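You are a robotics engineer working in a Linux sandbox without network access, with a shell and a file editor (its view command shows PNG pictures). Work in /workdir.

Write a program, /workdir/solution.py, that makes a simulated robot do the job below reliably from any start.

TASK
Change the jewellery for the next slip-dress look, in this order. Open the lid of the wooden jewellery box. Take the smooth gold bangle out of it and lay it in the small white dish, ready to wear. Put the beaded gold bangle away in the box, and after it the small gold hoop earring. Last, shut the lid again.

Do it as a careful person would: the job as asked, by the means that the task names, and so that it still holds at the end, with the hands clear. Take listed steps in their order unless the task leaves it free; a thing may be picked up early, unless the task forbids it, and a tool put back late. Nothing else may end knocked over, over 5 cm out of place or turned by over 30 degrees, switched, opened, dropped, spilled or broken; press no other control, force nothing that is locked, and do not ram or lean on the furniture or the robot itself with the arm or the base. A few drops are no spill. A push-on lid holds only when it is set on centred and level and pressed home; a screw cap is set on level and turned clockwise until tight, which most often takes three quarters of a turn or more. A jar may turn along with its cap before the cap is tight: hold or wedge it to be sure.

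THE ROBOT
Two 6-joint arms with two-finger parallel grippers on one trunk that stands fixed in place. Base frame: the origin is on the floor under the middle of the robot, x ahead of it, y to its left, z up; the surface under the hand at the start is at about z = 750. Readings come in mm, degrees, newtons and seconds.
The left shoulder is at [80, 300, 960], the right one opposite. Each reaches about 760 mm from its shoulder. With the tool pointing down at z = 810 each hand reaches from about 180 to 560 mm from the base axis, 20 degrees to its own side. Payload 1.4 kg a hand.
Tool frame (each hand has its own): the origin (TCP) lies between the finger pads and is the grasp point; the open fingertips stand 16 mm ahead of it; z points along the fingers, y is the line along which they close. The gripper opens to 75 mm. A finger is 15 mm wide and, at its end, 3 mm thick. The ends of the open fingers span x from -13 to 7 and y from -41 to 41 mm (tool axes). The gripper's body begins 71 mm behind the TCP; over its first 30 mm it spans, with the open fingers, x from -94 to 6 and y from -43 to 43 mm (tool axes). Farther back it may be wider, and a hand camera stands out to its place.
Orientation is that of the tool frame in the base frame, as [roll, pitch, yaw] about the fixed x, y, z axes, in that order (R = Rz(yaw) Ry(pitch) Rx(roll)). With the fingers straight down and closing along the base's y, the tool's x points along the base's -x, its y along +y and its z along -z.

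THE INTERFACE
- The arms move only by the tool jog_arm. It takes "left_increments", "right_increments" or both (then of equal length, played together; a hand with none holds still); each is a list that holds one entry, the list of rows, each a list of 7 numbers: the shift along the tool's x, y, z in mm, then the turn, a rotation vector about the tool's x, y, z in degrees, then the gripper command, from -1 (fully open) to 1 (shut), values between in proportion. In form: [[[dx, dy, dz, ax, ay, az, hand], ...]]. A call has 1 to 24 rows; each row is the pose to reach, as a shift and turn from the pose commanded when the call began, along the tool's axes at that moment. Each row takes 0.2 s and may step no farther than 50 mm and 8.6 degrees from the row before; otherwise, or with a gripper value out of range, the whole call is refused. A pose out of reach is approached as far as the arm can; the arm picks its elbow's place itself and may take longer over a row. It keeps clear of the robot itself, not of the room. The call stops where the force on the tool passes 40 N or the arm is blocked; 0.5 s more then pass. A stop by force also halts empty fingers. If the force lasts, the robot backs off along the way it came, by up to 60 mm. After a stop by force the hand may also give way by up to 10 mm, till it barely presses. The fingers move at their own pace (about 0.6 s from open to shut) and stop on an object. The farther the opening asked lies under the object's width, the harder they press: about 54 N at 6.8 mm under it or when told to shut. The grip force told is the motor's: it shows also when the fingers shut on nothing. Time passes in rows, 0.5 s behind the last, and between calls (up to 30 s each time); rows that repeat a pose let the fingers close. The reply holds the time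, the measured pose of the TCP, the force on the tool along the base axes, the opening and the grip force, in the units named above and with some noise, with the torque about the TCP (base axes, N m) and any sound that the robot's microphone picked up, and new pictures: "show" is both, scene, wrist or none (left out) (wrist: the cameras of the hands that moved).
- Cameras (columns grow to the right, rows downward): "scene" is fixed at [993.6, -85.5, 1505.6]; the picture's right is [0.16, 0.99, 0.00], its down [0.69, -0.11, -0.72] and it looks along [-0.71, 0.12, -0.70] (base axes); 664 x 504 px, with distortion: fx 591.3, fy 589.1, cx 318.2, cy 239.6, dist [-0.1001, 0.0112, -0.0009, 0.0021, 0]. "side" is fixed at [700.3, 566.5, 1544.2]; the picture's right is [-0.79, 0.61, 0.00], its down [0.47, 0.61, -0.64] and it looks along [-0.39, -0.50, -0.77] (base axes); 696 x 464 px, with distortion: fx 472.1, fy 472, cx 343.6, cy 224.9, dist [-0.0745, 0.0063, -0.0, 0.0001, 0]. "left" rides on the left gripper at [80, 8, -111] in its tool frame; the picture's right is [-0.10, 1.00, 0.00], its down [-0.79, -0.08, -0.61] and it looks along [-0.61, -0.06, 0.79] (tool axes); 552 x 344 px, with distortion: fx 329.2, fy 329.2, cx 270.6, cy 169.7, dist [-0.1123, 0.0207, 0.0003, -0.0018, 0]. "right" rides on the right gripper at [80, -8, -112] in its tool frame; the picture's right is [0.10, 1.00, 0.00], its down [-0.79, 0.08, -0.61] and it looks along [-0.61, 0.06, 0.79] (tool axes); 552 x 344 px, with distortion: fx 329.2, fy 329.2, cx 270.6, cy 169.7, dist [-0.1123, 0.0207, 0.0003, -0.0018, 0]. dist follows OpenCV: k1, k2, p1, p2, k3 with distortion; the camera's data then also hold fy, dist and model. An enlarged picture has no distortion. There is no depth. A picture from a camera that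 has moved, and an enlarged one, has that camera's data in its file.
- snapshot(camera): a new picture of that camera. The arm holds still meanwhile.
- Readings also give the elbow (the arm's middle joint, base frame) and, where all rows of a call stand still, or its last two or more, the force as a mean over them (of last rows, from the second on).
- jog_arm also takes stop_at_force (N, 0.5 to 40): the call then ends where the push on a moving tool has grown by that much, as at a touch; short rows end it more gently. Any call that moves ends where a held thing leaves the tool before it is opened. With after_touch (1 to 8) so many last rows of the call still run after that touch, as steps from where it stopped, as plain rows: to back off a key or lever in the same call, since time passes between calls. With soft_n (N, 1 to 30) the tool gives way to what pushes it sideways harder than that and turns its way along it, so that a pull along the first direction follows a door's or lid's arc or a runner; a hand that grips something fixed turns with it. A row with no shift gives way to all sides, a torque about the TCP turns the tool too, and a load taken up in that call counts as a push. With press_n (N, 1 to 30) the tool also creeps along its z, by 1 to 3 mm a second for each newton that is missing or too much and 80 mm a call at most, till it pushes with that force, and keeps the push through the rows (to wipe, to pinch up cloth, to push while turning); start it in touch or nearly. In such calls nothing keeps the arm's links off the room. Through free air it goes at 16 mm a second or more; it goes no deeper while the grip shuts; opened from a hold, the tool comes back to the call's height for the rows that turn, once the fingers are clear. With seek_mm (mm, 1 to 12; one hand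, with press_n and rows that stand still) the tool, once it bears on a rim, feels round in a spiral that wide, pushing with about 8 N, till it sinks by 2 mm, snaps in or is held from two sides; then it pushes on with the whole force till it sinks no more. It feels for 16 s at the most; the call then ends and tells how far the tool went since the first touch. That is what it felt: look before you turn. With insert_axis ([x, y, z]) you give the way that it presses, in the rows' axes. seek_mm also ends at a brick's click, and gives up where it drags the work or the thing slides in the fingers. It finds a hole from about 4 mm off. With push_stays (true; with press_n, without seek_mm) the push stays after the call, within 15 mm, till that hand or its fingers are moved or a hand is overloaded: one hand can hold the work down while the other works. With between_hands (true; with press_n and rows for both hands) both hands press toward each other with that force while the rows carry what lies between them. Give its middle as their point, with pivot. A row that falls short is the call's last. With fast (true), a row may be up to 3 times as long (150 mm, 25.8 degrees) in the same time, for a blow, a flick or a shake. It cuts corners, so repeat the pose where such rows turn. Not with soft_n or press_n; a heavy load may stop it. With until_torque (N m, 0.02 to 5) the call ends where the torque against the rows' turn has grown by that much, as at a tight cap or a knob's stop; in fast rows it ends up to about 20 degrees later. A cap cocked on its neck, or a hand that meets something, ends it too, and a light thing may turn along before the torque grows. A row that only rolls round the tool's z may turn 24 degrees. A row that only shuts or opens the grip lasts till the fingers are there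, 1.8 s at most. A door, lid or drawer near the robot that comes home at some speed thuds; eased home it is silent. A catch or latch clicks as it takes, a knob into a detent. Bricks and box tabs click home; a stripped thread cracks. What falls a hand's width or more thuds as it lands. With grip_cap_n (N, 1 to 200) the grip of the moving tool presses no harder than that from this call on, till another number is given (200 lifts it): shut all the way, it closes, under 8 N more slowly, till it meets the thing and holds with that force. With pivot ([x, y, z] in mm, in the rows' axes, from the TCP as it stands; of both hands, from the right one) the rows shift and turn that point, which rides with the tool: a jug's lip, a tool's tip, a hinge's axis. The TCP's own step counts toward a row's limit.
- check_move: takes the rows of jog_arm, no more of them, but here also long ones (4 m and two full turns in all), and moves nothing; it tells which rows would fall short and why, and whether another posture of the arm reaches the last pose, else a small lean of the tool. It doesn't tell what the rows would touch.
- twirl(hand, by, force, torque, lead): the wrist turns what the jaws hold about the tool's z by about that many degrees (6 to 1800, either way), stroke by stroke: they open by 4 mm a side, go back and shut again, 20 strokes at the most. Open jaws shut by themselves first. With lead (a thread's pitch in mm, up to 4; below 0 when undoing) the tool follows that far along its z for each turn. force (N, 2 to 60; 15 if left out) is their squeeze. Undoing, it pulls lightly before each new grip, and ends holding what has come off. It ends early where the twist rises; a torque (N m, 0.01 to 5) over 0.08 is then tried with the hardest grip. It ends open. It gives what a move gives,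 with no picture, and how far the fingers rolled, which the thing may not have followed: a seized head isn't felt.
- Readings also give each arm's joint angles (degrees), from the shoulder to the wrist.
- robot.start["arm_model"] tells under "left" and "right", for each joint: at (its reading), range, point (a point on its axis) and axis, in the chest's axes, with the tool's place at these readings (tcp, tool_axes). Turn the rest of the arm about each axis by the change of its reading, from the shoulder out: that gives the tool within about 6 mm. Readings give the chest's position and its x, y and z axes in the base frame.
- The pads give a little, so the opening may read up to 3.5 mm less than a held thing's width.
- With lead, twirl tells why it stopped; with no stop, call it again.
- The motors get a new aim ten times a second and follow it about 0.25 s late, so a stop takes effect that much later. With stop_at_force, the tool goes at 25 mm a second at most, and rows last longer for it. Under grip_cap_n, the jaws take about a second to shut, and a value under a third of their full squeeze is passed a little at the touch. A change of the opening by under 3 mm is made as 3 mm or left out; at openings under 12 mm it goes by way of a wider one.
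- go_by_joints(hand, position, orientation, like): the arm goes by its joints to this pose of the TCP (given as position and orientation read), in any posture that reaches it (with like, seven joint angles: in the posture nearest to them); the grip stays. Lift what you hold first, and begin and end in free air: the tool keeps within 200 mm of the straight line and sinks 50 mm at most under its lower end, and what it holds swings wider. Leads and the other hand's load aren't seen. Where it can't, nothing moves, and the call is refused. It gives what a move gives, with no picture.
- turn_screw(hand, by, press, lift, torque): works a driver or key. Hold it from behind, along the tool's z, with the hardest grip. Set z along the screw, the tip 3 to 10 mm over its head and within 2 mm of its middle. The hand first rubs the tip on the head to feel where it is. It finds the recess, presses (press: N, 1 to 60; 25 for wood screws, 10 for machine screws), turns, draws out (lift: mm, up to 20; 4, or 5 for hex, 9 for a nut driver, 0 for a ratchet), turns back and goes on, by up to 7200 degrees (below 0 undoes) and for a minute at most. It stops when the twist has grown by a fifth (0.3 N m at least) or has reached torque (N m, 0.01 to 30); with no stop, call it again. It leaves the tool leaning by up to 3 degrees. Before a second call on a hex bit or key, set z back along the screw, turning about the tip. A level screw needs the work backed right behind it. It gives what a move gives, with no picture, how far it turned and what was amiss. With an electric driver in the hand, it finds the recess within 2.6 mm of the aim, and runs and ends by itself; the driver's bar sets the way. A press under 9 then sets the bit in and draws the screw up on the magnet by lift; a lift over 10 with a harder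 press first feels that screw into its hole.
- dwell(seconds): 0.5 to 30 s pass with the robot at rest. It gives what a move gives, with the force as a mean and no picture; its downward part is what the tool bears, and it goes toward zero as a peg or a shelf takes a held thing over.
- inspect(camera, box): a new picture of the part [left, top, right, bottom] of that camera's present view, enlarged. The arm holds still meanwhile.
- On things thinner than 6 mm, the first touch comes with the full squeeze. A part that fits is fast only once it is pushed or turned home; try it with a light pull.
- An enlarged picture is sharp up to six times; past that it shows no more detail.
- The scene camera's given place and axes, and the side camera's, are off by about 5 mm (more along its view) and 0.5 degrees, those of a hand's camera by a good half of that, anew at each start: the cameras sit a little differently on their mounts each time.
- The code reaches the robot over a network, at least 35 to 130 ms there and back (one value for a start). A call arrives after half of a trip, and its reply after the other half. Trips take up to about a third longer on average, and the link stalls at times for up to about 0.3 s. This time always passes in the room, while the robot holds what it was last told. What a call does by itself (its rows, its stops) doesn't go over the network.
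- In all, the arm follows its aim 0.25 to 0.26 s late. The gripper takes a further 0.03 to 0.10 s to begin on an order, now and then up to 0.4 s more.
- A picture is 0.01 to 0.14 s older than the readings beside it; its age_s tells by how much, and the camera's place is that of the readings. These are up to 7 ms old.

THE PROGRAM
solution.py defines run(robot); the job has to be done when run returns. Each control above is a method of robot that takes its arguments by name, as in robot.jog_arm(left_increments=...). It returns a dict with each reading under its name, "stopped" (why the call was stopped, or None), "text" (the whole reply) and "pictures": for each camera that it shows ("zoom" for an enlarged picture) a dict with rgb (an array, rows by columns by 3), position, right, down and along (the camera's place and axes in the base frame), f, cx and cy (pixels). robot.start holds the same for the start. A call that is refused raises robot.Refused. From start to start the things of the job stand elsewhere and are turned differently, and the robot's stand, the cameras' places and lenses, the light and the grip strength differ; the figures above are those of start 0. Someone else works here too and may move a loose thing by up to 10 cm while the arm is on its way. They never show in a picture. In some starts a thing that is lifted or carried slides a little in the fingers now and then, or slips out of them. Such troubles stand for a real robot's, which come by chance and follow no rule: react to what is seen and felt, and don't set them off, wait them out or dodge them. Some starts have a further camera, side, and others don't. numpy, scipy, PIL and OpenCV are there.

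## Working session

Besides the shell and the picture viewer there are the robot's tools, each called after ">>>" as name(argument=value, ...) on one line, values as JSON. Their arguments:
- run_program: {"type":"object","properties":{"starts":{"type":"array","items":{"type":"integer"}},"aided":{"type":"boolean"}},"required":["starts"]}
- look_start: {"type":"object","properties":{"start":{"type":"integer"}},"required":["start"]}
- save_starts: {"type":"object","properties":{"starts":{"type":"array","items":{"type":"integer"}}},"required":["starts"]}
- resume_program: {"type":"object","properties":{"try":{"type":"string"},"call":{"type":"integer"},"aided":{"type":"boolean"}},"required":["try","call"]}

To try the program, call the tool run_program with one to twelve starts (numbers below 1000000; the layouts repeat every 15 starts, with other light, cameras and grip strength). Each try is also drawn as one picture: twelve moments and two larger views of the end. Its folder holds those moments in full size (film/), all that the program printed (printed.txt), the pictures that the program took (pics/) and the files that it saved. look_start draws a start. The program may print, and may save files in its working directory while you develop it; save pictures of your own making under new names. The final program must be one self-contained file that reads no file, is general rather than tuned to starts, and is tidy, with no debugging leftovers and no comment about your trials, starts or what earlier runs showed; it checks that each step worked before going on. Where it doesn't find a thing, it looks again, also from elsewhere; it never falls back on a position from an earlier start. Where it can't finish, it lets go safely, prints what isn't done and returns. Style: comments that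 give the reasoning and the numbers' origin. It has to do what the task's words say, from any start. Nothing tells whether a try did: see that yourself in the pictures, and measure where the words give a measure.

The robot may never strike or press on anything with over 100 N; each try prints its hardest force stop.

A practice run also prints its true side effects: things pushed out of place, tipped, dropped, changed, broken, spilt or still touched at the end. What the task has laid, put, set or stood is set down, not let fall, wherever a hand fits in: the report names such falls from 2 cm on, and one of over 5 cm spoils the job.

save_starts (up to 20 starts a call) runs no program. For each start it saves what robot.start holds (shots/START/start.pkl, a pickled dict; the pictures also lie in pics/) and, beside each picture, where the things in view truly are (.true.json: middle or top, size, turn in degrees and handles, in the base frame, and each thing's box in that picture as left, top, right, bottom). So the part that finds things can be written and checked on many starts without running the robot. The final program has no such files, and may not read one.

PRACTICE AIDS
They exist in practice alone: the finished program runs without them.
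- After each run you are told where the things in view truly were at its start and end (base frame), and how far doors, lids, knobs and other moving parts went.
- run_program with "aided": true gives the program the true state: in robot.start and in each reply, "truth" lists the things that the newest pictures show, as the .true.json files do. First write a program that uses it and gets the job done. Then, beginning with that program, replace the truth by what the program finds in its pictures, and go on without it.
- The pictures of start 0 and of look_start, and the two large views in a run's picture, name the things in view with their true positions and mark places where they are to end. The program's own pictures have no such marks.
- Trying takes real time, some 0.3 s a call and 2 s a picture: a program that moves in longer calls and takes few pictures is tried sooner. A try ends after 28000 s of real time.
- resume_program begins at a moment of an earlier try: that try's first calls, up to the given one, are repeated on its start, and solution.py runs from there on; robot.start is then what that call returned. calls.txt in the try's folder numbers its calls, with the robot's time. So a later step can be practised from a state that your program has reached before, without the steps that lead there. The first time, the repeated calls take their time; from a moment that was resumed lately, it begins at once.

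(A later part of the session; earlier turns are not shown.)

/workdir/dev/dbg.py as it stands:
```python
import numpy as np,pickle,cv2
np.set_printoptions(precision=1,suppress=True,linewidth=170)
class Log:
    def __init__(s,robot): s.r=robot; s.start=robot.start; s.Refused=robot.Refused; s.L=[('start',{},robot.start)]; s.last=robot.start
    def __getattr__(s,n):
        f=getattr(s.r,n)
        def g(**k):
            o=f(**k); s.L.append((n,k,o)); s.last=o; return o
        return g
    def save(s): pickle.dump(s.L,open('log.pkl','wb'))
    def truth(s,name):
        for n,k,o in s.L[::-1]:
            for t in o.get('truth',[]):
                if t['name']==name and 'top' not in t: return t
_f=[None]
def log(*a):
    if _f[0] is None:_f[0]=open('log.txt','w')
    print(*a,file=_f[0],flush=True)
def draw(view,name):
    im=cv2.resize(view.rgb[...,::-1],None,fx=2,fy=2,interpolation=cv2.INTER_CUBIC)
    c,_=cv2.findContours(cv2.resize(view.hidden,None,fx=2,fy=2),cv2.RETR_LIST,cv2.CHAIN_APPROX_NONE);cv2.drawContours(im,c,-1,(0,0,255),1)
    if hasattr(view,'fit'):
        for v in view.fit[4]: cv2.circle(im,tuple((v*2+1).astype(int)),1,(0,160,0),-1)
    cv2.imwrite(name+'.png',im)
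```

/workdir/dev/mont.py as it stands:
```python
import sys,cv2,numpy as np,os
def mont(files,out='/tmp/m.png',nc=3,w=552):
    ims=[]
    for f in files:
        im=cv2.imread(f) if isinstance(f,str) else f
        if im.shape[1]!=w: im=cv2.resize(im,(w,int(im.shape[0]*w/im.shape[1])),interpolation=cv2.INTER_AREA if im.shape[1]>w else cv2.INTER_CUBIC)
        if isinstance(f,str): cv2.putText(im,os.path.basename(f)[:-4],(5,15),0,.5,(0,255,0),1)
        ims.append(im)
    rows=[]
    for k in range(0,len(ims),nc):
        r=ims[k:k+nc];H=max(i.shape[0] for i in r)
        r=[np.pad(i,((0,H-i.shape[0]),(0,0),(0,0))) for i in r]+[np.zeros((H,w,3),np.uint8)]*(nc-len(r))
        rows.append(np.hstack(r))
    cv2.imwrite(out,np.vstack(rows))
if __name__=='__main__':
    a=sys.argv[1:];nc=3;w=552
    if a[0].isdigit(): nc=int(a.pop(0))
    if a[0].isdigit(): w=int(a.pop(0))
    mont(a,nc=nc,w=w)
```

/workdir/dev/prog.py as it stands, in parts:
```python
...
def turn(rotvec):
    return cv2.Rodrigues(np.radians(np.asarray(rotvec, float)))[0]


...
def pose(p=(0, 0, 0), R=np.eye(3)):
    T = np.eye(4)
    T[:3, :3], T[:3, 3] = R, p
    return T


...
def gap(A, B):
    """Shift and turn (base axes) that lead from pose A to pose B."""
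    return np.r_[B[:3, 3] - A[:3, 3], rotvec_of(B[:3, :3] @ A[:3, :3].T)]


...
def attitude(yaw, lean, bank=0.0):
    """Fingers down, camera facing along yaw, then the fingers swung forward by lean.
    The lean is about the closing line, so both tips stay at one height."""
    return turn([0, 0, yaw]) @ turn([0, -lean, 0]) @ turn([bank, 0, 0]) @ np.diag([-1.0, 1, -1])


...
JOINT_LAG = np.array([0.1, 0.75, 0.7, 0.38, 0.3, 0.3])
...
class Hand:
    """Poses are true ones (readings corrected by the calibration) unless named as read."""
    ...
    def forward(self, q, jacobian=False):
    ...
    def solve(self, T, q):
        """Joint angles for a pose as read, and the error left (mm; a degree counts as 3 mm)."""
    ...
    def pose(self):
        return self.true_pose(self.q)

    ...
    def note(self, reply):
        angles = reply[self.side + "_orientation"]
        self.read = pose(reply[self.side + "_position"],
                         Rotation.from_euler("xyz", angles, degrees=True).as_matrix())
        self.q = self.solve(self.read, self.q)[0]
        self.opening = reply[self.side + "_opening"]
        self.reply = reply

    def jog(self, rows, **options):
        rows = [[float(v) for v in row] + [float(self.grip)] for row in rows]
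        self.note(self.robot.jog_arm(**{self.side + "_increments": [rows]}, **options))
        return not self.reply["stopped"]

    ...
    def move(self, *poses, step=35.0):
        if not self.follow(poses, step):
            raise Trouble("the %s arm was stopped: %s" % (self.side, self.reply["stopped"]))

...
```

```bash
cd /workdir/runs; d=$(ls -d 0* | tail -1); cd $d; cat log.txt; python3 ../../dev/mont.py 4 480 cal_*.png pre.png at.png open*.png
```

```text
scene [468.8 -15.4  -0.4] 1.935008172480635
left True [-0.4  0.8 -2.3] [[168.9 160.  167.2 154.7 169.  152.8]
 [ 92.5  94.4  88.4  96.9  87.2  91.5]] 
 [479.4  -6.7   0.2  -0.4   0.7   1.1   2.4   0.8   0.1   0.5  -0.2   0.    0.2   0.1] [1.8 1.4 0.8 0.7 0.7 0.5 0.3 0.9 2.5 0.4 0.4 0.2 0.2 0.3]
   (np.float64(0.9251700680272109), 147, array([-0., -0.,  0.,  0., -0., -0.])) [36.8 39.8 55.6 76.4 89.8 -0.8]
   (np.float64(0.9444444444444444), 180, array([ 0.1, -0.2, -0.2,  0. , -0. , -0.1])) [ 33.1  47.1  49.2  76.2  84.1 -39.2]
   (np.float64(0.8838709677419355), 155, array([ 0.2,  0.1,  0.2,  0. , -0. ,  0. ])) [ 23.3  47.8  53.6  73.9  68.1 -45.4]
   (np.float64(0.96875), 128, array([ 0.4, -0.3, -0.5, -0.1,  0. , -0. ])) [ 48.1  56.   36.5  84.2 108.   41.7]
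   (np.float64(0.8716216216216216), 148, array([-0.1, -0.5, -0.4, -0.1,  0.1, -0.2])) [35.9 42.5 53.8 76.7 86.7 43.2]
   (np.float64(0.9148936170212766), 141, array([ 0. , -0. , -0.4,  0.1,  0.1,  0.1])) [39.1 30.1 86.6 43.5 93.7 11. ]
right True [-7.   1.4  3.5] [[172.4 150.5 157.7 160.4 174.9 157. ]
 [ 93.5  94.9  92.1  98.5  94.2  96.4]] 
 [478.7  -8.    0.1  -0.4   0.8  -0.5  -0.7  -2.7   0.6  -0.3  -0.1  -0.    0.   -0. ] [1.8 1.5 0.8 0.7 0.7 0.5 0.3 0.9 2.5 0.4 0.4 0.2 0.2 0.3]
   (np.float64(0.9347826086956522), 138, array([-0., -0., -0.,  0., -0.,  0.])) [34.2 34.6 64.3 73.2 89.9 -0.6]
   (np.float64(0.9493670886075949), 158, array([ 0. ,  0. , -0.2, -0. , -0. ,  0. ])) [ 31.4  46.4  49.5  79.   86.1 -38.4]
   (np.float64(0.9214285714285714), 140, array([ 0.2, -0.2,  0.2, -0. , -0.1, -0. ])) [ 21.7  47.7  51.5  78.6  71.4 -44.3]
   (np.float64(0.9846153846153847), 130, array([ 0.3,  0.1, -0.4,  0. , -0. ,  0. ])) [ 45.9  48.1  51.5  77.6 108.   42.3]
   (np.float64(0.9416058394160584), 137, array([-0. ,  0.2, -0.2, -0. , -0. ,  0.1])) [30.9 42.9 51.3 80.9 83.3 41.2]
   (np.float64(0.9637681159420289), 138, array([-0. , -0.4, -0.1, -0.1,  0.1, -0.1])) [36.7 26.4 93.1 41.7 94.  11.6]
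[True, True, True]
err [ 0.4  1.2  2.1  0.1 -0.1 -0. ]
3.523993618339709
0.8031496062992126 (np.float64(0.8031496062992126), 127, array([-0.4,  0.1, -0.4, -0.1,  0.1,  0.1])) [478.6  -7.9   0.4  -0.5   0.9  -0.6  -0.8  -3.    0.5  -0.4  -0.2  -0.1  -0.1  -0. ]
err [-2.  -4.2 -3.5 -0.3  0.5 -0.1]
1.8244526854735577
30.0 8.6 [-1.4 -1.1 -1.5 -0.1  0.3 -0.3]
21 20.5 [ 1.  -0.2  0.4 -0.4 -0.1  0.2] 29.6 [-2.9, -2.8, -3.7] None []
42 41.3 [ 2.5 -0.   1.4  0.5 -0.5  0. ] 29.6 [-3.1, -2.9, -2.7] None []
63 62.8 [ 1.7  1.   0.2  0.2 -0.5 -0.1] 29.6 [-4.9, -3.4, -1.9] None []
84 83.5 [ 1.6  1.3 -0.   0.1 -0.2 -0.2] 29.6 [-5.1, -5.1, -2.2] None []
105 104.1 [-0.7 -0.8 -1.1 -0.  -0.3 -0.2] 30.0 [-6.8, -4.6, -2.7] None []
1.0 (np.float64(1.0), 92, array([ 0.3, -0.4, -0. , -0.1, -0.1, -0.1])) [478.6  -7.8   0.4  -0.5   0.9  -0.5  -0.8  -2.9   0.6  -0.5  -0.2  -0.1  -0.1  -0. ]
0.9801980198019802 (np.float64(0.9801980198019802), 101, array([-0.5, -0.9,  0.4, -0.2,  0. , -0.1])) [478.6  -7.6   0.3  -0.5   1.   -0.6  -0.8  -2.9   1.2  -0.5  -0.3  -0.1  -0.1  -0. ]
{'name': 'jewellery box lid', 'centre': [554.0, -7.0, 860.0], 'handles': [[566.0, -7.0, 927.0]], 'moves': 'turns', 'axis': [0.0, 1.0, 0.0], 'pivot': [540.0, -7.0, 800.0], 'now': 100.0, 'shut_open': [0.0, 105.0]}
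[{'name': 'plain bangle', 'centre': [480.0, -7.0, 759.0], 'size': [72.0, 72.0, 8.0], 'yaw': 0.0, 'tilt': 0, 'foot_top_z': [755.0, 763.0]}, {'name': 'beaded bangle', 'centre': [410.0, 299.0, 755.0], 'size': [83.0, 83.0, 14.0], 'yaw': 33.0, 'tilt': 0, 'foot_top_z': [748.0, 763.0]}]
```

View /tmp/m.png

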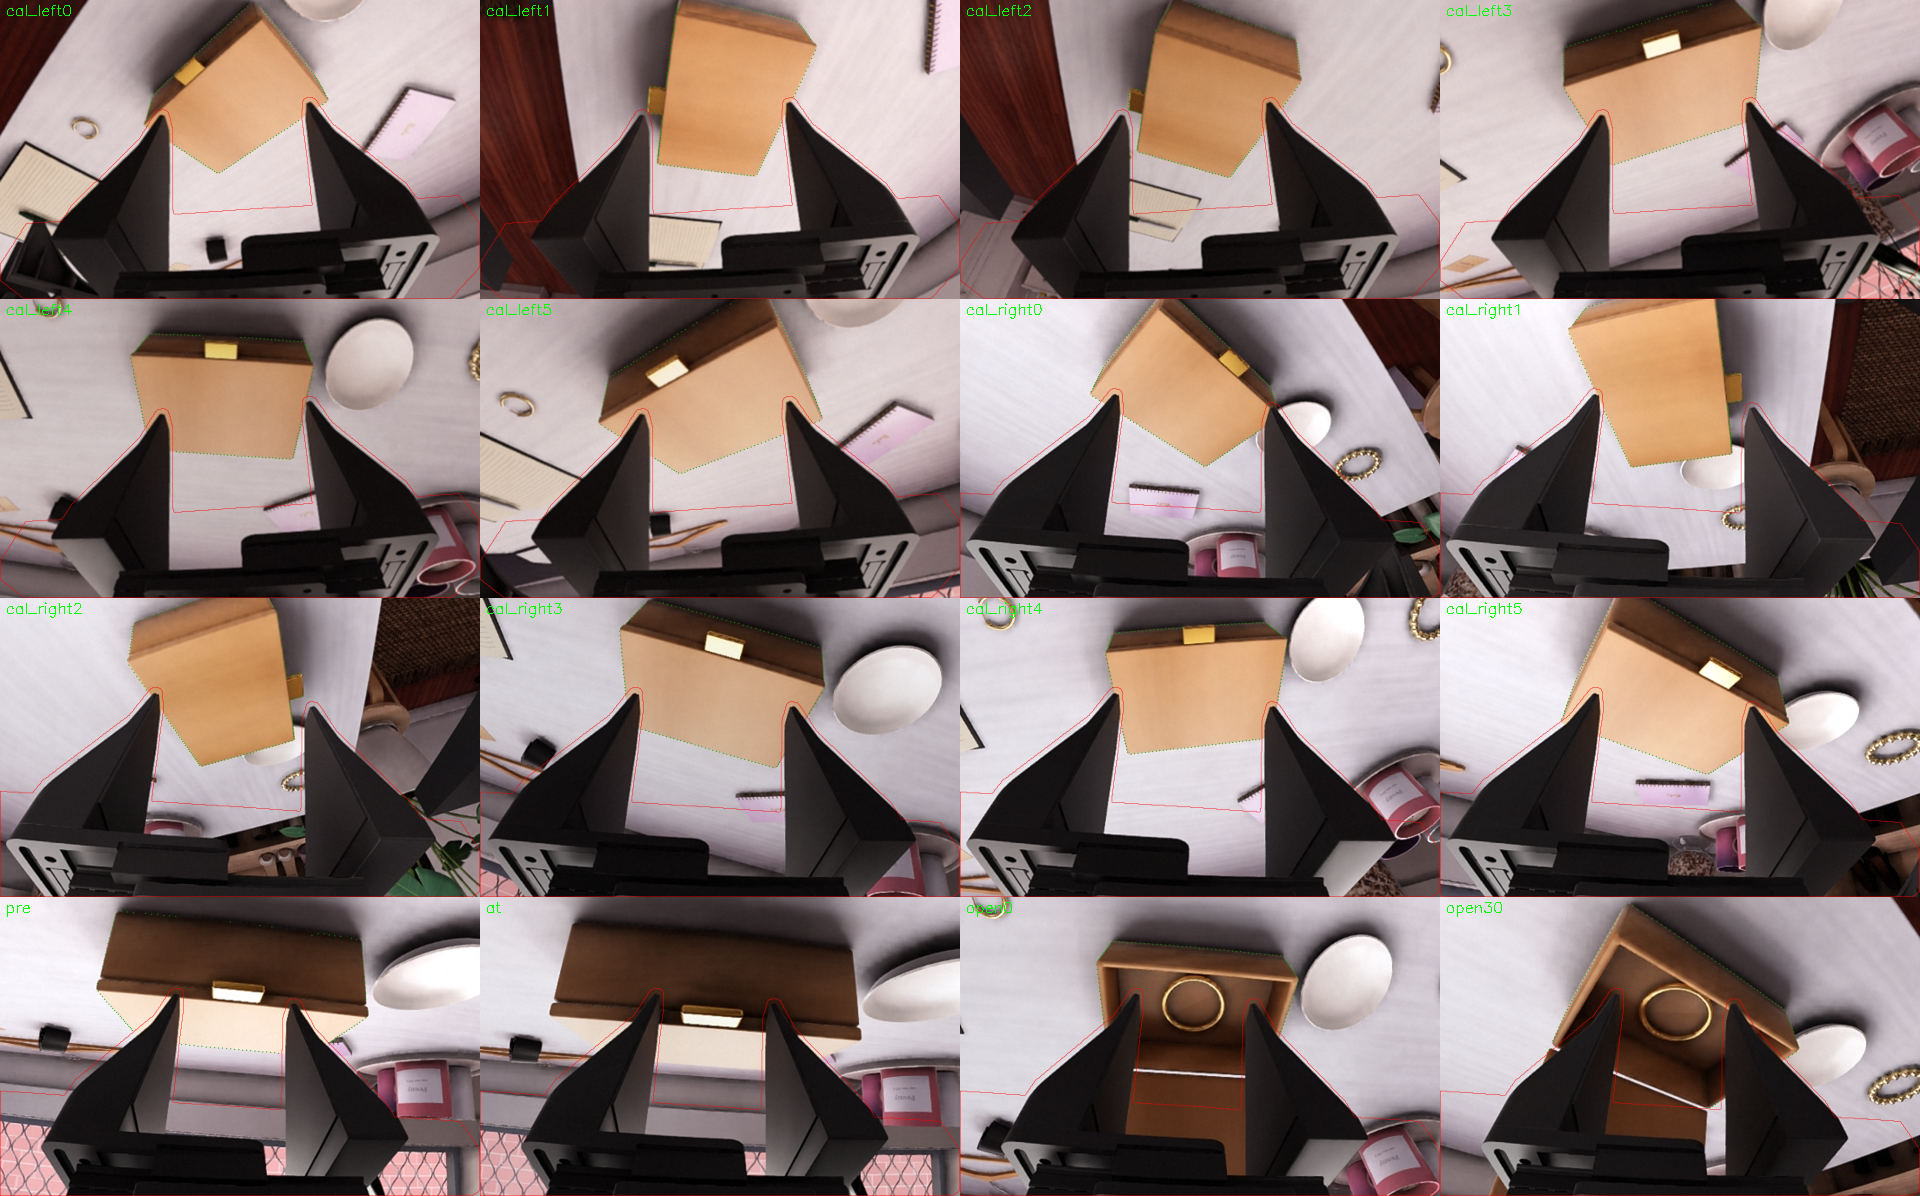

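```bash
cd /workdir/runs/006_start3; python3 -c "
import pickle
L=pickle.load(open('log.pkl','rb'));last=None
for i,(n,k,o) in enumerate(L):
    t={x['name']+str('top' in x):x for x in o.get('truth',[])}
    s=(t.get('jewellery boxFalse',{}).get('centre'),t.get('jewellery boxFalse',{}).get('yaw'),t.get('jewellery box lidFalse',{}).get('now'))
    if s!=last and s[0]: print(i,n,o.get('time'),s); last=s
print(t['jewellery boxTrue'])
print(L[-2][2].keys())
for i in range(27,46):
  if L[i][0]=='jog_arm': print(i,len(L[i][1]['right_increments'][0]),L[i][2]['right_position'],L[i][2]['right_contact_force'],L[i][2]['right_opening'])
"; python3 ../../dev/mont.py 2 800 pics/*zoom.png $(ls film/* | tail -3)
```

```text
0 start 0.0 ([480.0, -10.0, 775.0], 0.0, -0.0)
39 jog_arm 48.3 ([480.0, -9.0, 775.0], 0.0, 0.0)
41 jog_arm 49.9 ([478.0, -9.0, 775.0], 0.0, 20.5)
43 jog_arm 51.5 ([477.0, -8.0, 775.0], -1.0, 41.3)
45 jog_arm 53.4 ([477.0, -8.0, 775.0], -1.0, 62.8)
47 jog_arm 55.0 ([478.0, -8.0, 775.0], -1.0, 83.5)
49 jog_arm 56.7 ([480.0, -7.0, 775.0], 0.0, 104.1)
51 jog_arm 58.1 ([480.0, -7.0, 775.0], 0.0, 104.3)
52 jog_arm 59.3 ([480.0, -7.0, 775.0], 0.0, 100.0)
{'name': 'jewellery box', 'top': [480.0, -7.0, 756.0], 'size': [108.0, 158.0], 'yaw': 0.0}
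dict_keys(['stopped', 'text', 'taken', 'truth', 'pictures'])
27 8 [387.8, -6.8, 836.9] [-0.3, -0.2, 1.5] 55.0
28 2 [390.5, -4.7, 841.4] [-3.5, -4.6, -1.1] 55.0
29 2 [386.1, -7.0, 836.8] [2.4, 0.8, 0.9] 55.0
30 2 [389.7, -3.1, 841.2] [-1.3, -3.0, -0.7] 55.0
31 2 [386.4, -7.9, 837.0] [1.0, 0.4, -0.7] 55.0
33 4 [405.3, -1.1, 817.8] [-3.9, -3.1, 0.6] 55.0
34 2 [400.1, -7.8, 809.7] [0.4, 1.5, 0.5] 55.0
35 2 [405.7, -4.9, 816.2] [-2.9, -1.7, -1.7] 55.0
36 2 [402.6, -6.6, 813.1] [2.2, 2.1, -0.4] 55.0
37 2 [404.4, -4.5, 815.5] [-0.6, 0.1, -2.2] 55.0
39 8 [404.7, -4.2, 815.7] [-0.5, -0.5, 0.0] 30.0
41 5 [412.6, -5.5, 861.1] [-2.9, -2.8, -3.7] 29.6
43 5 [437.4, -6.1, 900.3] [-3.1, -2.9, -2.7] 29.6
45 6 [477.0, -7.5, 929.3] [-4.9, -3.4, -1.9] 29.6
```

View /tmp/m.png

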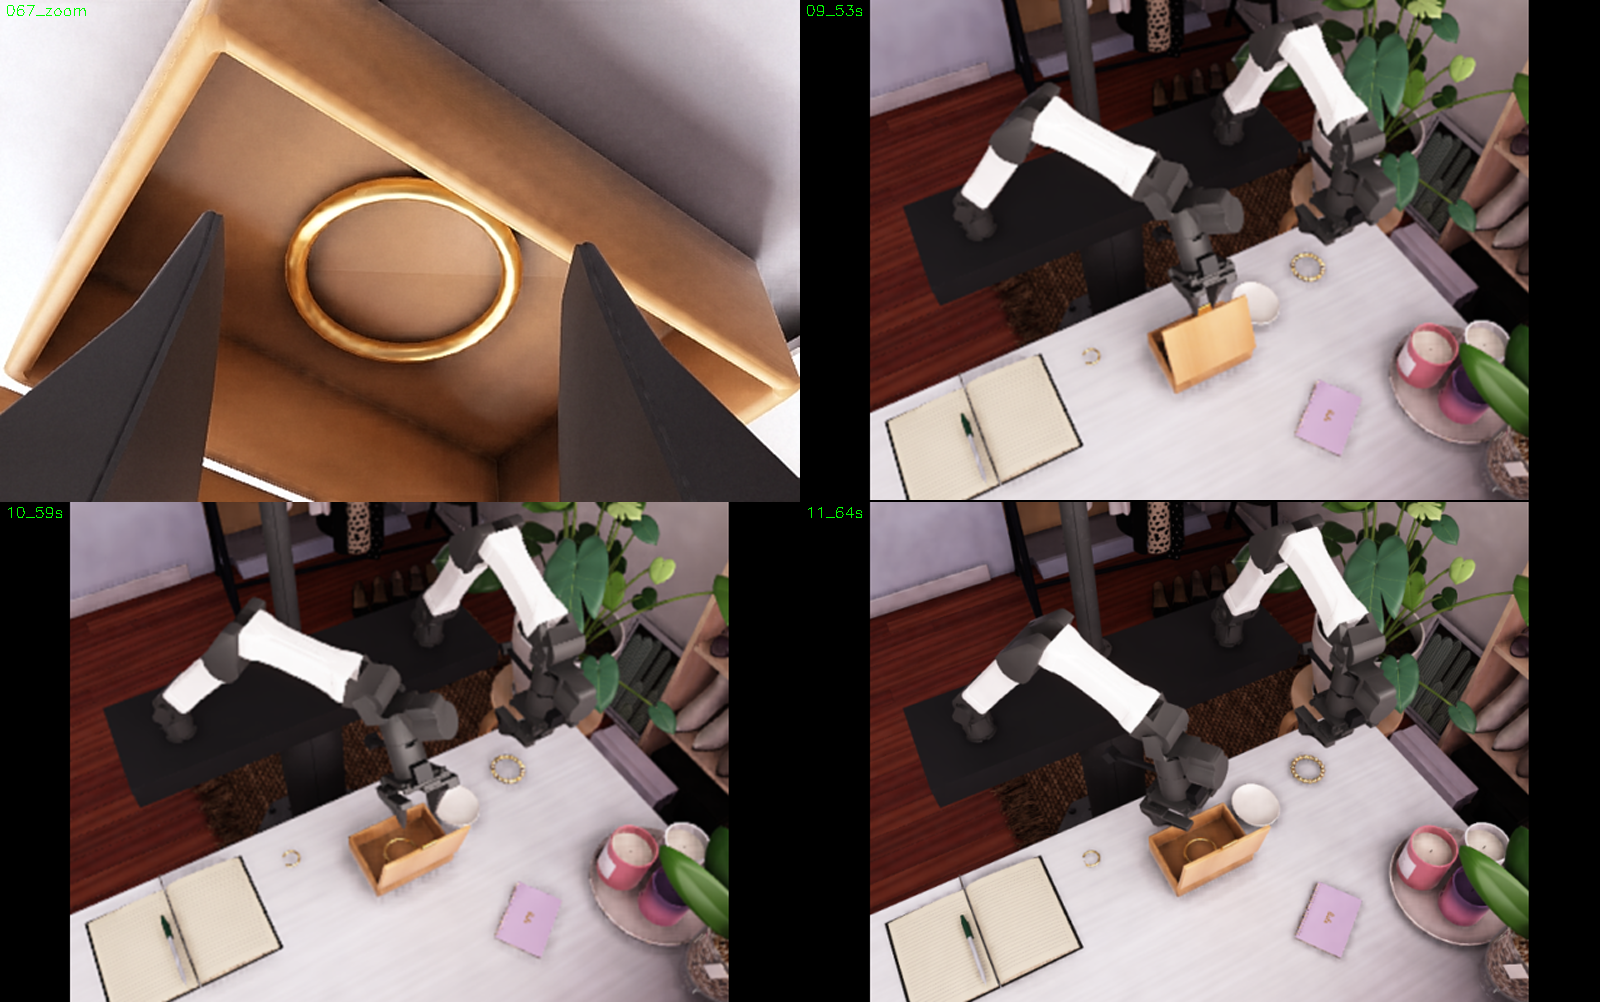

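```bash
cd /workdir; cat > solution.py <<'E'
import sys; sys.path.insert(0,'/workdir/dev')
from prog import *
from dbg import *
def run(robot):
    robot=Log(robot)
    try:
        rng=np.random.default_rng(0)
        for side,p,A in (('right',[400,-60,880],attitude(10,25)),('left',[420,300,850],attitude(0,5))):
            h=Hand(robot,side);h.move(pose(p,A));tot=np.zeros(6)
            for i in range(70):
                d=np.r_[rng.normal(size=3),rng.normal(size=3)*.15]*rng.choice([1,2,3,6])-.15*tot;tot+=d
                h.jog([d,d])
                if i%10==9: h.note(robot.dwell(seconds=2))
    finally: robot.save()
E
cat > dev/fric.py <<'E'
import sys,pickle,glob; sys.path.insert(0,'/workdir/dev')
from prog import *
from scipy.optimize import least_squares
np.set_printoptions(precision=2,suppress=True,linewidth=190)
class Rb: pass
for d in sorted(glob.glob('/workdir/runs/007*')):
  L=pickle.load(open(d+'/log.pkl','rb'));rb=Rb();rb.start=L[0][2]
  for side in('right','left'):
    h=Hand(rb,side);C=h.read.copy();QC=[];QM=[];TAU=[];dw=[];on=False
    for n,k,o in L:
        if n=='jog_arm':
            on=side+'_increments' in k
            if not on: continue
            w=np.array(k[side+'_increments'][0][-1]);C=C@pose(w[:3],turn(w[3:6]));h.note(o)
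            QM.append(h.q);QC.append(h.solve(C,h.q)[0]);J=h.forward(h.q,True)[1]
            TAU.append(J[:3].T@o[side+'_contact_force']*.0573+J[3:].T@o[side+'_wrist_torque'])
        elif n=='dwell' and on: q=h.q;h.note(o);dw.append(h.q-q)
    QC,QM,TAU=map(np.array,(QC,QM,TAU));lag=QC-QM;dq=np.diff(QM,axis=0);dc=np.diff(QC,axis=0)
    print(side,'dwell creep',np.std(dw,0),'lag sd',lag.std(0),'half range',np.ptp(lag,axis=0)/2,'corr tau',np.array([np.corrcoef(lag[:,j],TAU[:,j])[0,1] for j in range(6)]),'K',np.array([np.polyfit(lag[:,j],TAU[:,j],1)[0]*57.3 for j in range(6)]))
    if side=='right':
        for j in (1,3): print(' j',j+1,'dc',dc[:22,j],'\n     dq',dq[:22,j],'\n    lag',(lag[1:23,j]-lag[:,j].mean()))
E
```

```text
(no output)
```

>>> run_program(starts=[3])

```text
start 3: the program ran to its end; ended at 175 s after 156 calls; force stops 0; side effects: none; picture: runs/007_start3/film.png
truly, at the start (base frame, mm): jewellery box lid middle [479.0, -10.0, 804.0], turned to -0.0 degrees (shut 0.0, open 105.0); trinket dish top [439.0, 145.0, 754.0], turned 4.0 degrees; beaded bangle middle [410.0, 299.0, 755.0], turned 33.0 degrees; hoop earring middle [387.0, -201.0, 752.0], turned -95.0 degrees; notebook cover middle [440.0, -373.0, 757.0], turned to 0.0 degrees (shut 178.0, open 0.0); trinket dish middle [439.0, 145.0, 759.0], turned 4.0 degrees; green pen middle [463.0, -464.0, 763.0], turned -1.0 degrees; ribbon marker middle [305.0, -446.0, 733.0]; open notebook middle [440.0, -525.0, 755.0], turned 0.0 degrees; jewellery box middle [480.0, -10.0, 775.0], turned 0.0 degrees; scented candle middle [718.0, 347.0, 806.0], turned -40.0 degrees; soft leather tie belt middle [757.0, -312.0, 768.0], its own corners [[744.0, -328.0, 779.0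], [769.0, -297.0, 776.0], [762.0, -293.0, 754.0], [737.0, -323.0, 754.0]], 8% lying open; spiral notepad middle [713.0, 134.0, 754.0], turned -55.0 degrees; scented candle middle [762.0, 442.0, 806.0], turned 0.0 degrees; round tray middle [775.0, 388.0, 757.0], turned 0.0 degrees; scented candle middle [815.0, 368.0, 800.0], turned -75.0 degrees
truly, at the end (base frame, mm): jewellery box lid middle [479.0, -10.0, 804.0], turned to -0.0 degrees (shut 0.0, open 105.0); trinket dish top [439.0, 145.0, 754.0], turned 4.0 degrees; beaded bangle middle [410.0, 299.0, 755.0], turned 33.0 degrees; hoop earring middle [387.0, -201.0, 752.0], turned -95.0 degrees; jewellery box middle [480.0, -10.0, 775.0], turned 0.0 degrees; trinket dish middle [439.0, 145.0, 759.0], turned 4.0 degrees; scented candle middle [718.0, 347.0, 806.0], turned -40.0 degrees; notebook cover middle [440.0, -373.0, 757.0], turned to 0.0 degrees (shut 178.0, open 0.0); spiral notepad middle [713.0, 134.0, 754.0], turned -55.0 degrees; scented candle middle [762.0, 442.0, 806.0], turned 0.0 degrees; round tray middle [775.0, 388.0, 757.0], turned 0.0 degrees; scented candle middle [815.0, 368.0, 800.0], turned -75.0 degrees; green pen middle [463.0, -464.0, 763.0], turned -1.0 degrees; ribbon marker middle [305.0, -446.0, 733.0]
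truly, parts that move: jewellery box lid turns from 0 (shut) to 105 (open) degrees: -0 at the start, -0 to -0 on the way, -0 at the end; notebook cover turns from 178 (shut) to 0 (open) degrees: 0 at the start, 0 to 0 on the way, 0 at the end
```

```bash
cd /workdir; python3 dev/fric.py
```

```text
right dwell creep [0.03 0.04 0.06 0.07 0.02 0.03] lag sd [0.17 0.53 0.45 0.42 0.26 0.29] half range [0.31 0.97 0.9  0.87 0.56 0.67] corr tau [-0.45  0.33 -0.79  0.35  0.02 -0.5 ] K [ -41.53   17.46 -115.78   37.12    0.55   -9.71]
 j 2 dc [ 0.03 -1.14 -0.36  0.54 -0.73  0.19  0.34  2.61 -0.4  -0.24  1.17 -0.65  0.26  0.65 -0.82  0.67 -3.47  0.07  0.78 -0.24  0.9  -0.31] 
     dq [ 0.18 -0.13 -0.39  0.08  0.02 -0.11 -0.02  1.69  0.04 -0.09  0.82 -0.02 -0.01  0.11 -0.03  0.01 -2.25 -0.04  0.08 -0.06  0.07 -0.08] 
    lag [ 0.35 -0.66 -0.64 -0.18 -0.92 -0.62 -0.27  0.65  0.21  0.06  0.41 -0.22  0.04  0.58 -0.22  0.44 -0.77 -0.66  0.04 -0.14  0.69  0.46]
 j 4 dc [-0.71  0.02 -0.02  1.   -0.47 -0.2  -0.43 -0.65  1.38  0.35 -2.75 -4.42  0.93  0.97  0.9   1.21 -2.81  0.38  0.85  0.76  1.29 -0.48] 
     dq [-0.38 -0.62  0.07  0.39  0.02 -0.02 -0.48 -0.33  0.92  0.23 -1.96 -5.    0.62  0.99  0.38  1.3  -2.06  0.13  0.54  0.31  1.51  0.03] 
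    lag [-0.73 -0.08 -0.18  0.43 -0.06 -0.24 -0.19 -0.5  -0.04  0.08 -0.71 -0.13  0.19  0.17  0.69  0.6  -0.15  0.1   0.41  0.87  0.65  0.15]
left dwell creep [0.01 0.03 0.03 0.02 0.   0.01] lag sd [0.2  0.56 0.41 0.27 0.3  0.22] half range [0.38 0.93 0.74 0.54 0.6  0.49] corr tau [-0.53  0.44 -0.73  0.43  0.19 -0.57] K [ -37.18   17.9  -112.97   73.23    4.01   -7.57]
```

```bash
cd /workdir; cat > solution.py <<'E'
import sys; sys.path.insert(0,'/workdir/dev')
import prog
from prog import *
from dbg import *
def run(robot):
    robot=Log(robot);LAG=prog.JOINT_LAG.copy()
    try:
        for side,p,A in (('right',[400,-60,880],attitude(0,38)),('left',[420,300,850],attitude(0,5)),('left',[480,-20,880],attitude(-30,28))):
          h=Hand(robot,side)
          if len(robot.L)>1:h.note(robot.last)
          h.move(pose(p,A))
          for sc in (0,.4,.65,.9):
            prog.JOINT_LAG=LAG*sc;rng=np.random.default_rng(0);E=[]
            for i in range(8):
                T=pose(np.add(p,rng.uniform(-25,25,3)),A);e=[]
                for k in range(5):
                    h.move(T,step=10);e.append(np.linalg.norm(gap(h.pose,T)[:3]))
                E.append(e)
            log(side,sc,np.mean(E,0),np.max(E,0))
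          h.move(h.home)
    finally: robot.save()
E
```

```text
(no output)
```

>>> run_program(starts=[1], aided=true)

```text
start 1: the program ran to its end; ended at 554 s after 486 calls; force stops 0; side effects: none; picture: runs/008_start1/film.png
truly, at the start (base frame, mm): jewellery box lid middle [479.0, -60.0, 804.0], turned to -0.0 degrees (shut 0.0, open 105.0); trinket dish top [393.0, 125.0, 754.0], turned 92.0 degrees; beaded bangle middle [519.0, 329.0, 755.0], turned -58.0 degrees; hoop earring middle [446.0, -227.0, 752.0], turned 173.0 degrees; notebook cover middle [440.0, -423.0, 757.0], turned to 0.0 degrees (shut 178.0, open 0.0); trinket dish middle [393.0, 125.0, 759.0], turned 92.0 degrees; green pen middle [463.0, -514.0, 763.0], turned -1.0 degrees; jewellery box middle [480.0, -60.0, 775.0], turned 0.0 degrees; open notebook middle [440.0, -575.0, 755.0], turned 0.0 degrees; scented candle middle [718.0, 297.0, 806.0], turned -40.0 degrees; soft leather tie belt middle [757.0, -362.0, 768.0], its own corners [[744.0, -378.0, 779.0], [769.0, -347.0, 776.0], [762.0, -343.0, 754.0], [737.0, -373.0, 754.0]], 8% lying open; scented candle middle [762.0, 392.0, 806.0], turned 0.0 degrees; round tray middle [775.0, 338.0, 757.0], turned 0.0 degrees; spiral notepad middle [713.0, 84.0, 754.0], turned -55.0 degrees; scented candle middle [815.0, 318.0, 800.0], turned -75.0 degrees
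truly, at the end (base frame, mm): jewellery box lid middle [479.0, -60.0, 804.0], turned to -0.0 degrees (shut 0.0, open 105.0); trinket dish top [393.0, 125.0, 754.0], turned 92.0 degrees; beaded bangle middle [519.0, 329.0, 755.0], turned -58.0 degrees; hoop earring middle [446.0, -227.0, 752.0], turned 173.0 degrees; notebook cover middle [440.0, -423.0, 757.0], turned to 0.0 degrees (shut 178.0, open 0.0); trinket dish middle [393.0, 125.0, 759.0], turned 92.0 degrees; green pen middle [463.0, -514.0, 763.0], turned -1.0 degrees; jewellery box middle [480.0, -60.0, 775.0], turned 0.0 degrees; open notebook middle [440.0, -575.0, 755.0], turned 0.0 degrees; scented candle middle [718.0, 297.0, 806.0], turned -40.0 degrees; soft leather tie belt middle [757.0, -362.0, 768.0], its own corners [[744.0, -378.0, 779.0], [769.0, -347.0, 776.0], [762.0, -343.0, 754.0], [737.0, -373.0, 754.0]], 8% lying open; scented candle middle [762.0, 392.0, 806.0], turned 0.0 degrees; round tray middle [775.0, 338.0, 757.0], turned 0.0 degrees; spiral notepad middle [713.0, 84.0, 754.0], turned -55.0 degrees; scented candle middle [815.0, 318.0, 800.0], turned -75.0 degrees
truly, parts that move: jewellery box lid turns from 0 (shut) to 105 (open) degrees: -0 at the start, -0 to -0 on the way, -0 at the end; notebook cover turns from 178 (shut) to 0 (open) degrees: 0 at the start, 0 to 0 on the way, 0 at the end
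```

```bash
cd /workdir/runs; d=$(ls -d 0* | tail -1); cd $d; cat log.txt
```

```text
right 0 [6.9 1.9 1.7 1.1 1.4] [10.8  3.   3.4  2.1  3.7]
right 0.4 [3.6 1.5 1.2 1.4 1.2] [8.6 2.8 2.3 3.2 2.5]
right 0.65 [2.5 1.1 1.9 1.2 1.4] [4.1 2.9 4.1 2.3 2.6]
right 0.9 [2.5 2.  2.  2.8 2.3] [4.3 3.6 4.4 5.7 5.8]
left 0 [4.5 1.4 1.4 1.4 1.1] [9.5 3.1 2.4 2.2 2. ]
left 0.4 [2.6 1.5 1.3 1.3 1.3] [4.  2.3 2.4 2.7 2.3]
left 0.65 [2.2 1.3 1.4 1.7 2.1] [3.3 1.9 2.4 2.9 4.5]
left 0.9 [2.4 2.7 3.  2.3 1.7] [6.9 6.  5.6 3.3 4.8]
left 0 [5.8 2.  1.4 1.7 2.2] [8.6 3.3 2.2 4.4 5.4]
left 0.4 [5.5 1.6 1.3 1.7 1.8] [13.   3.4  2.7  4.1  5. ]
left 0.65 [3.1 1.2 2.5 2.3 1.9] [4.8 2.8 7.7 5.4 4.8]
left 0.9 [2.6 2.9 2.  1.6 1.7] [4.5 5.  4.9 3.  2.9]
```

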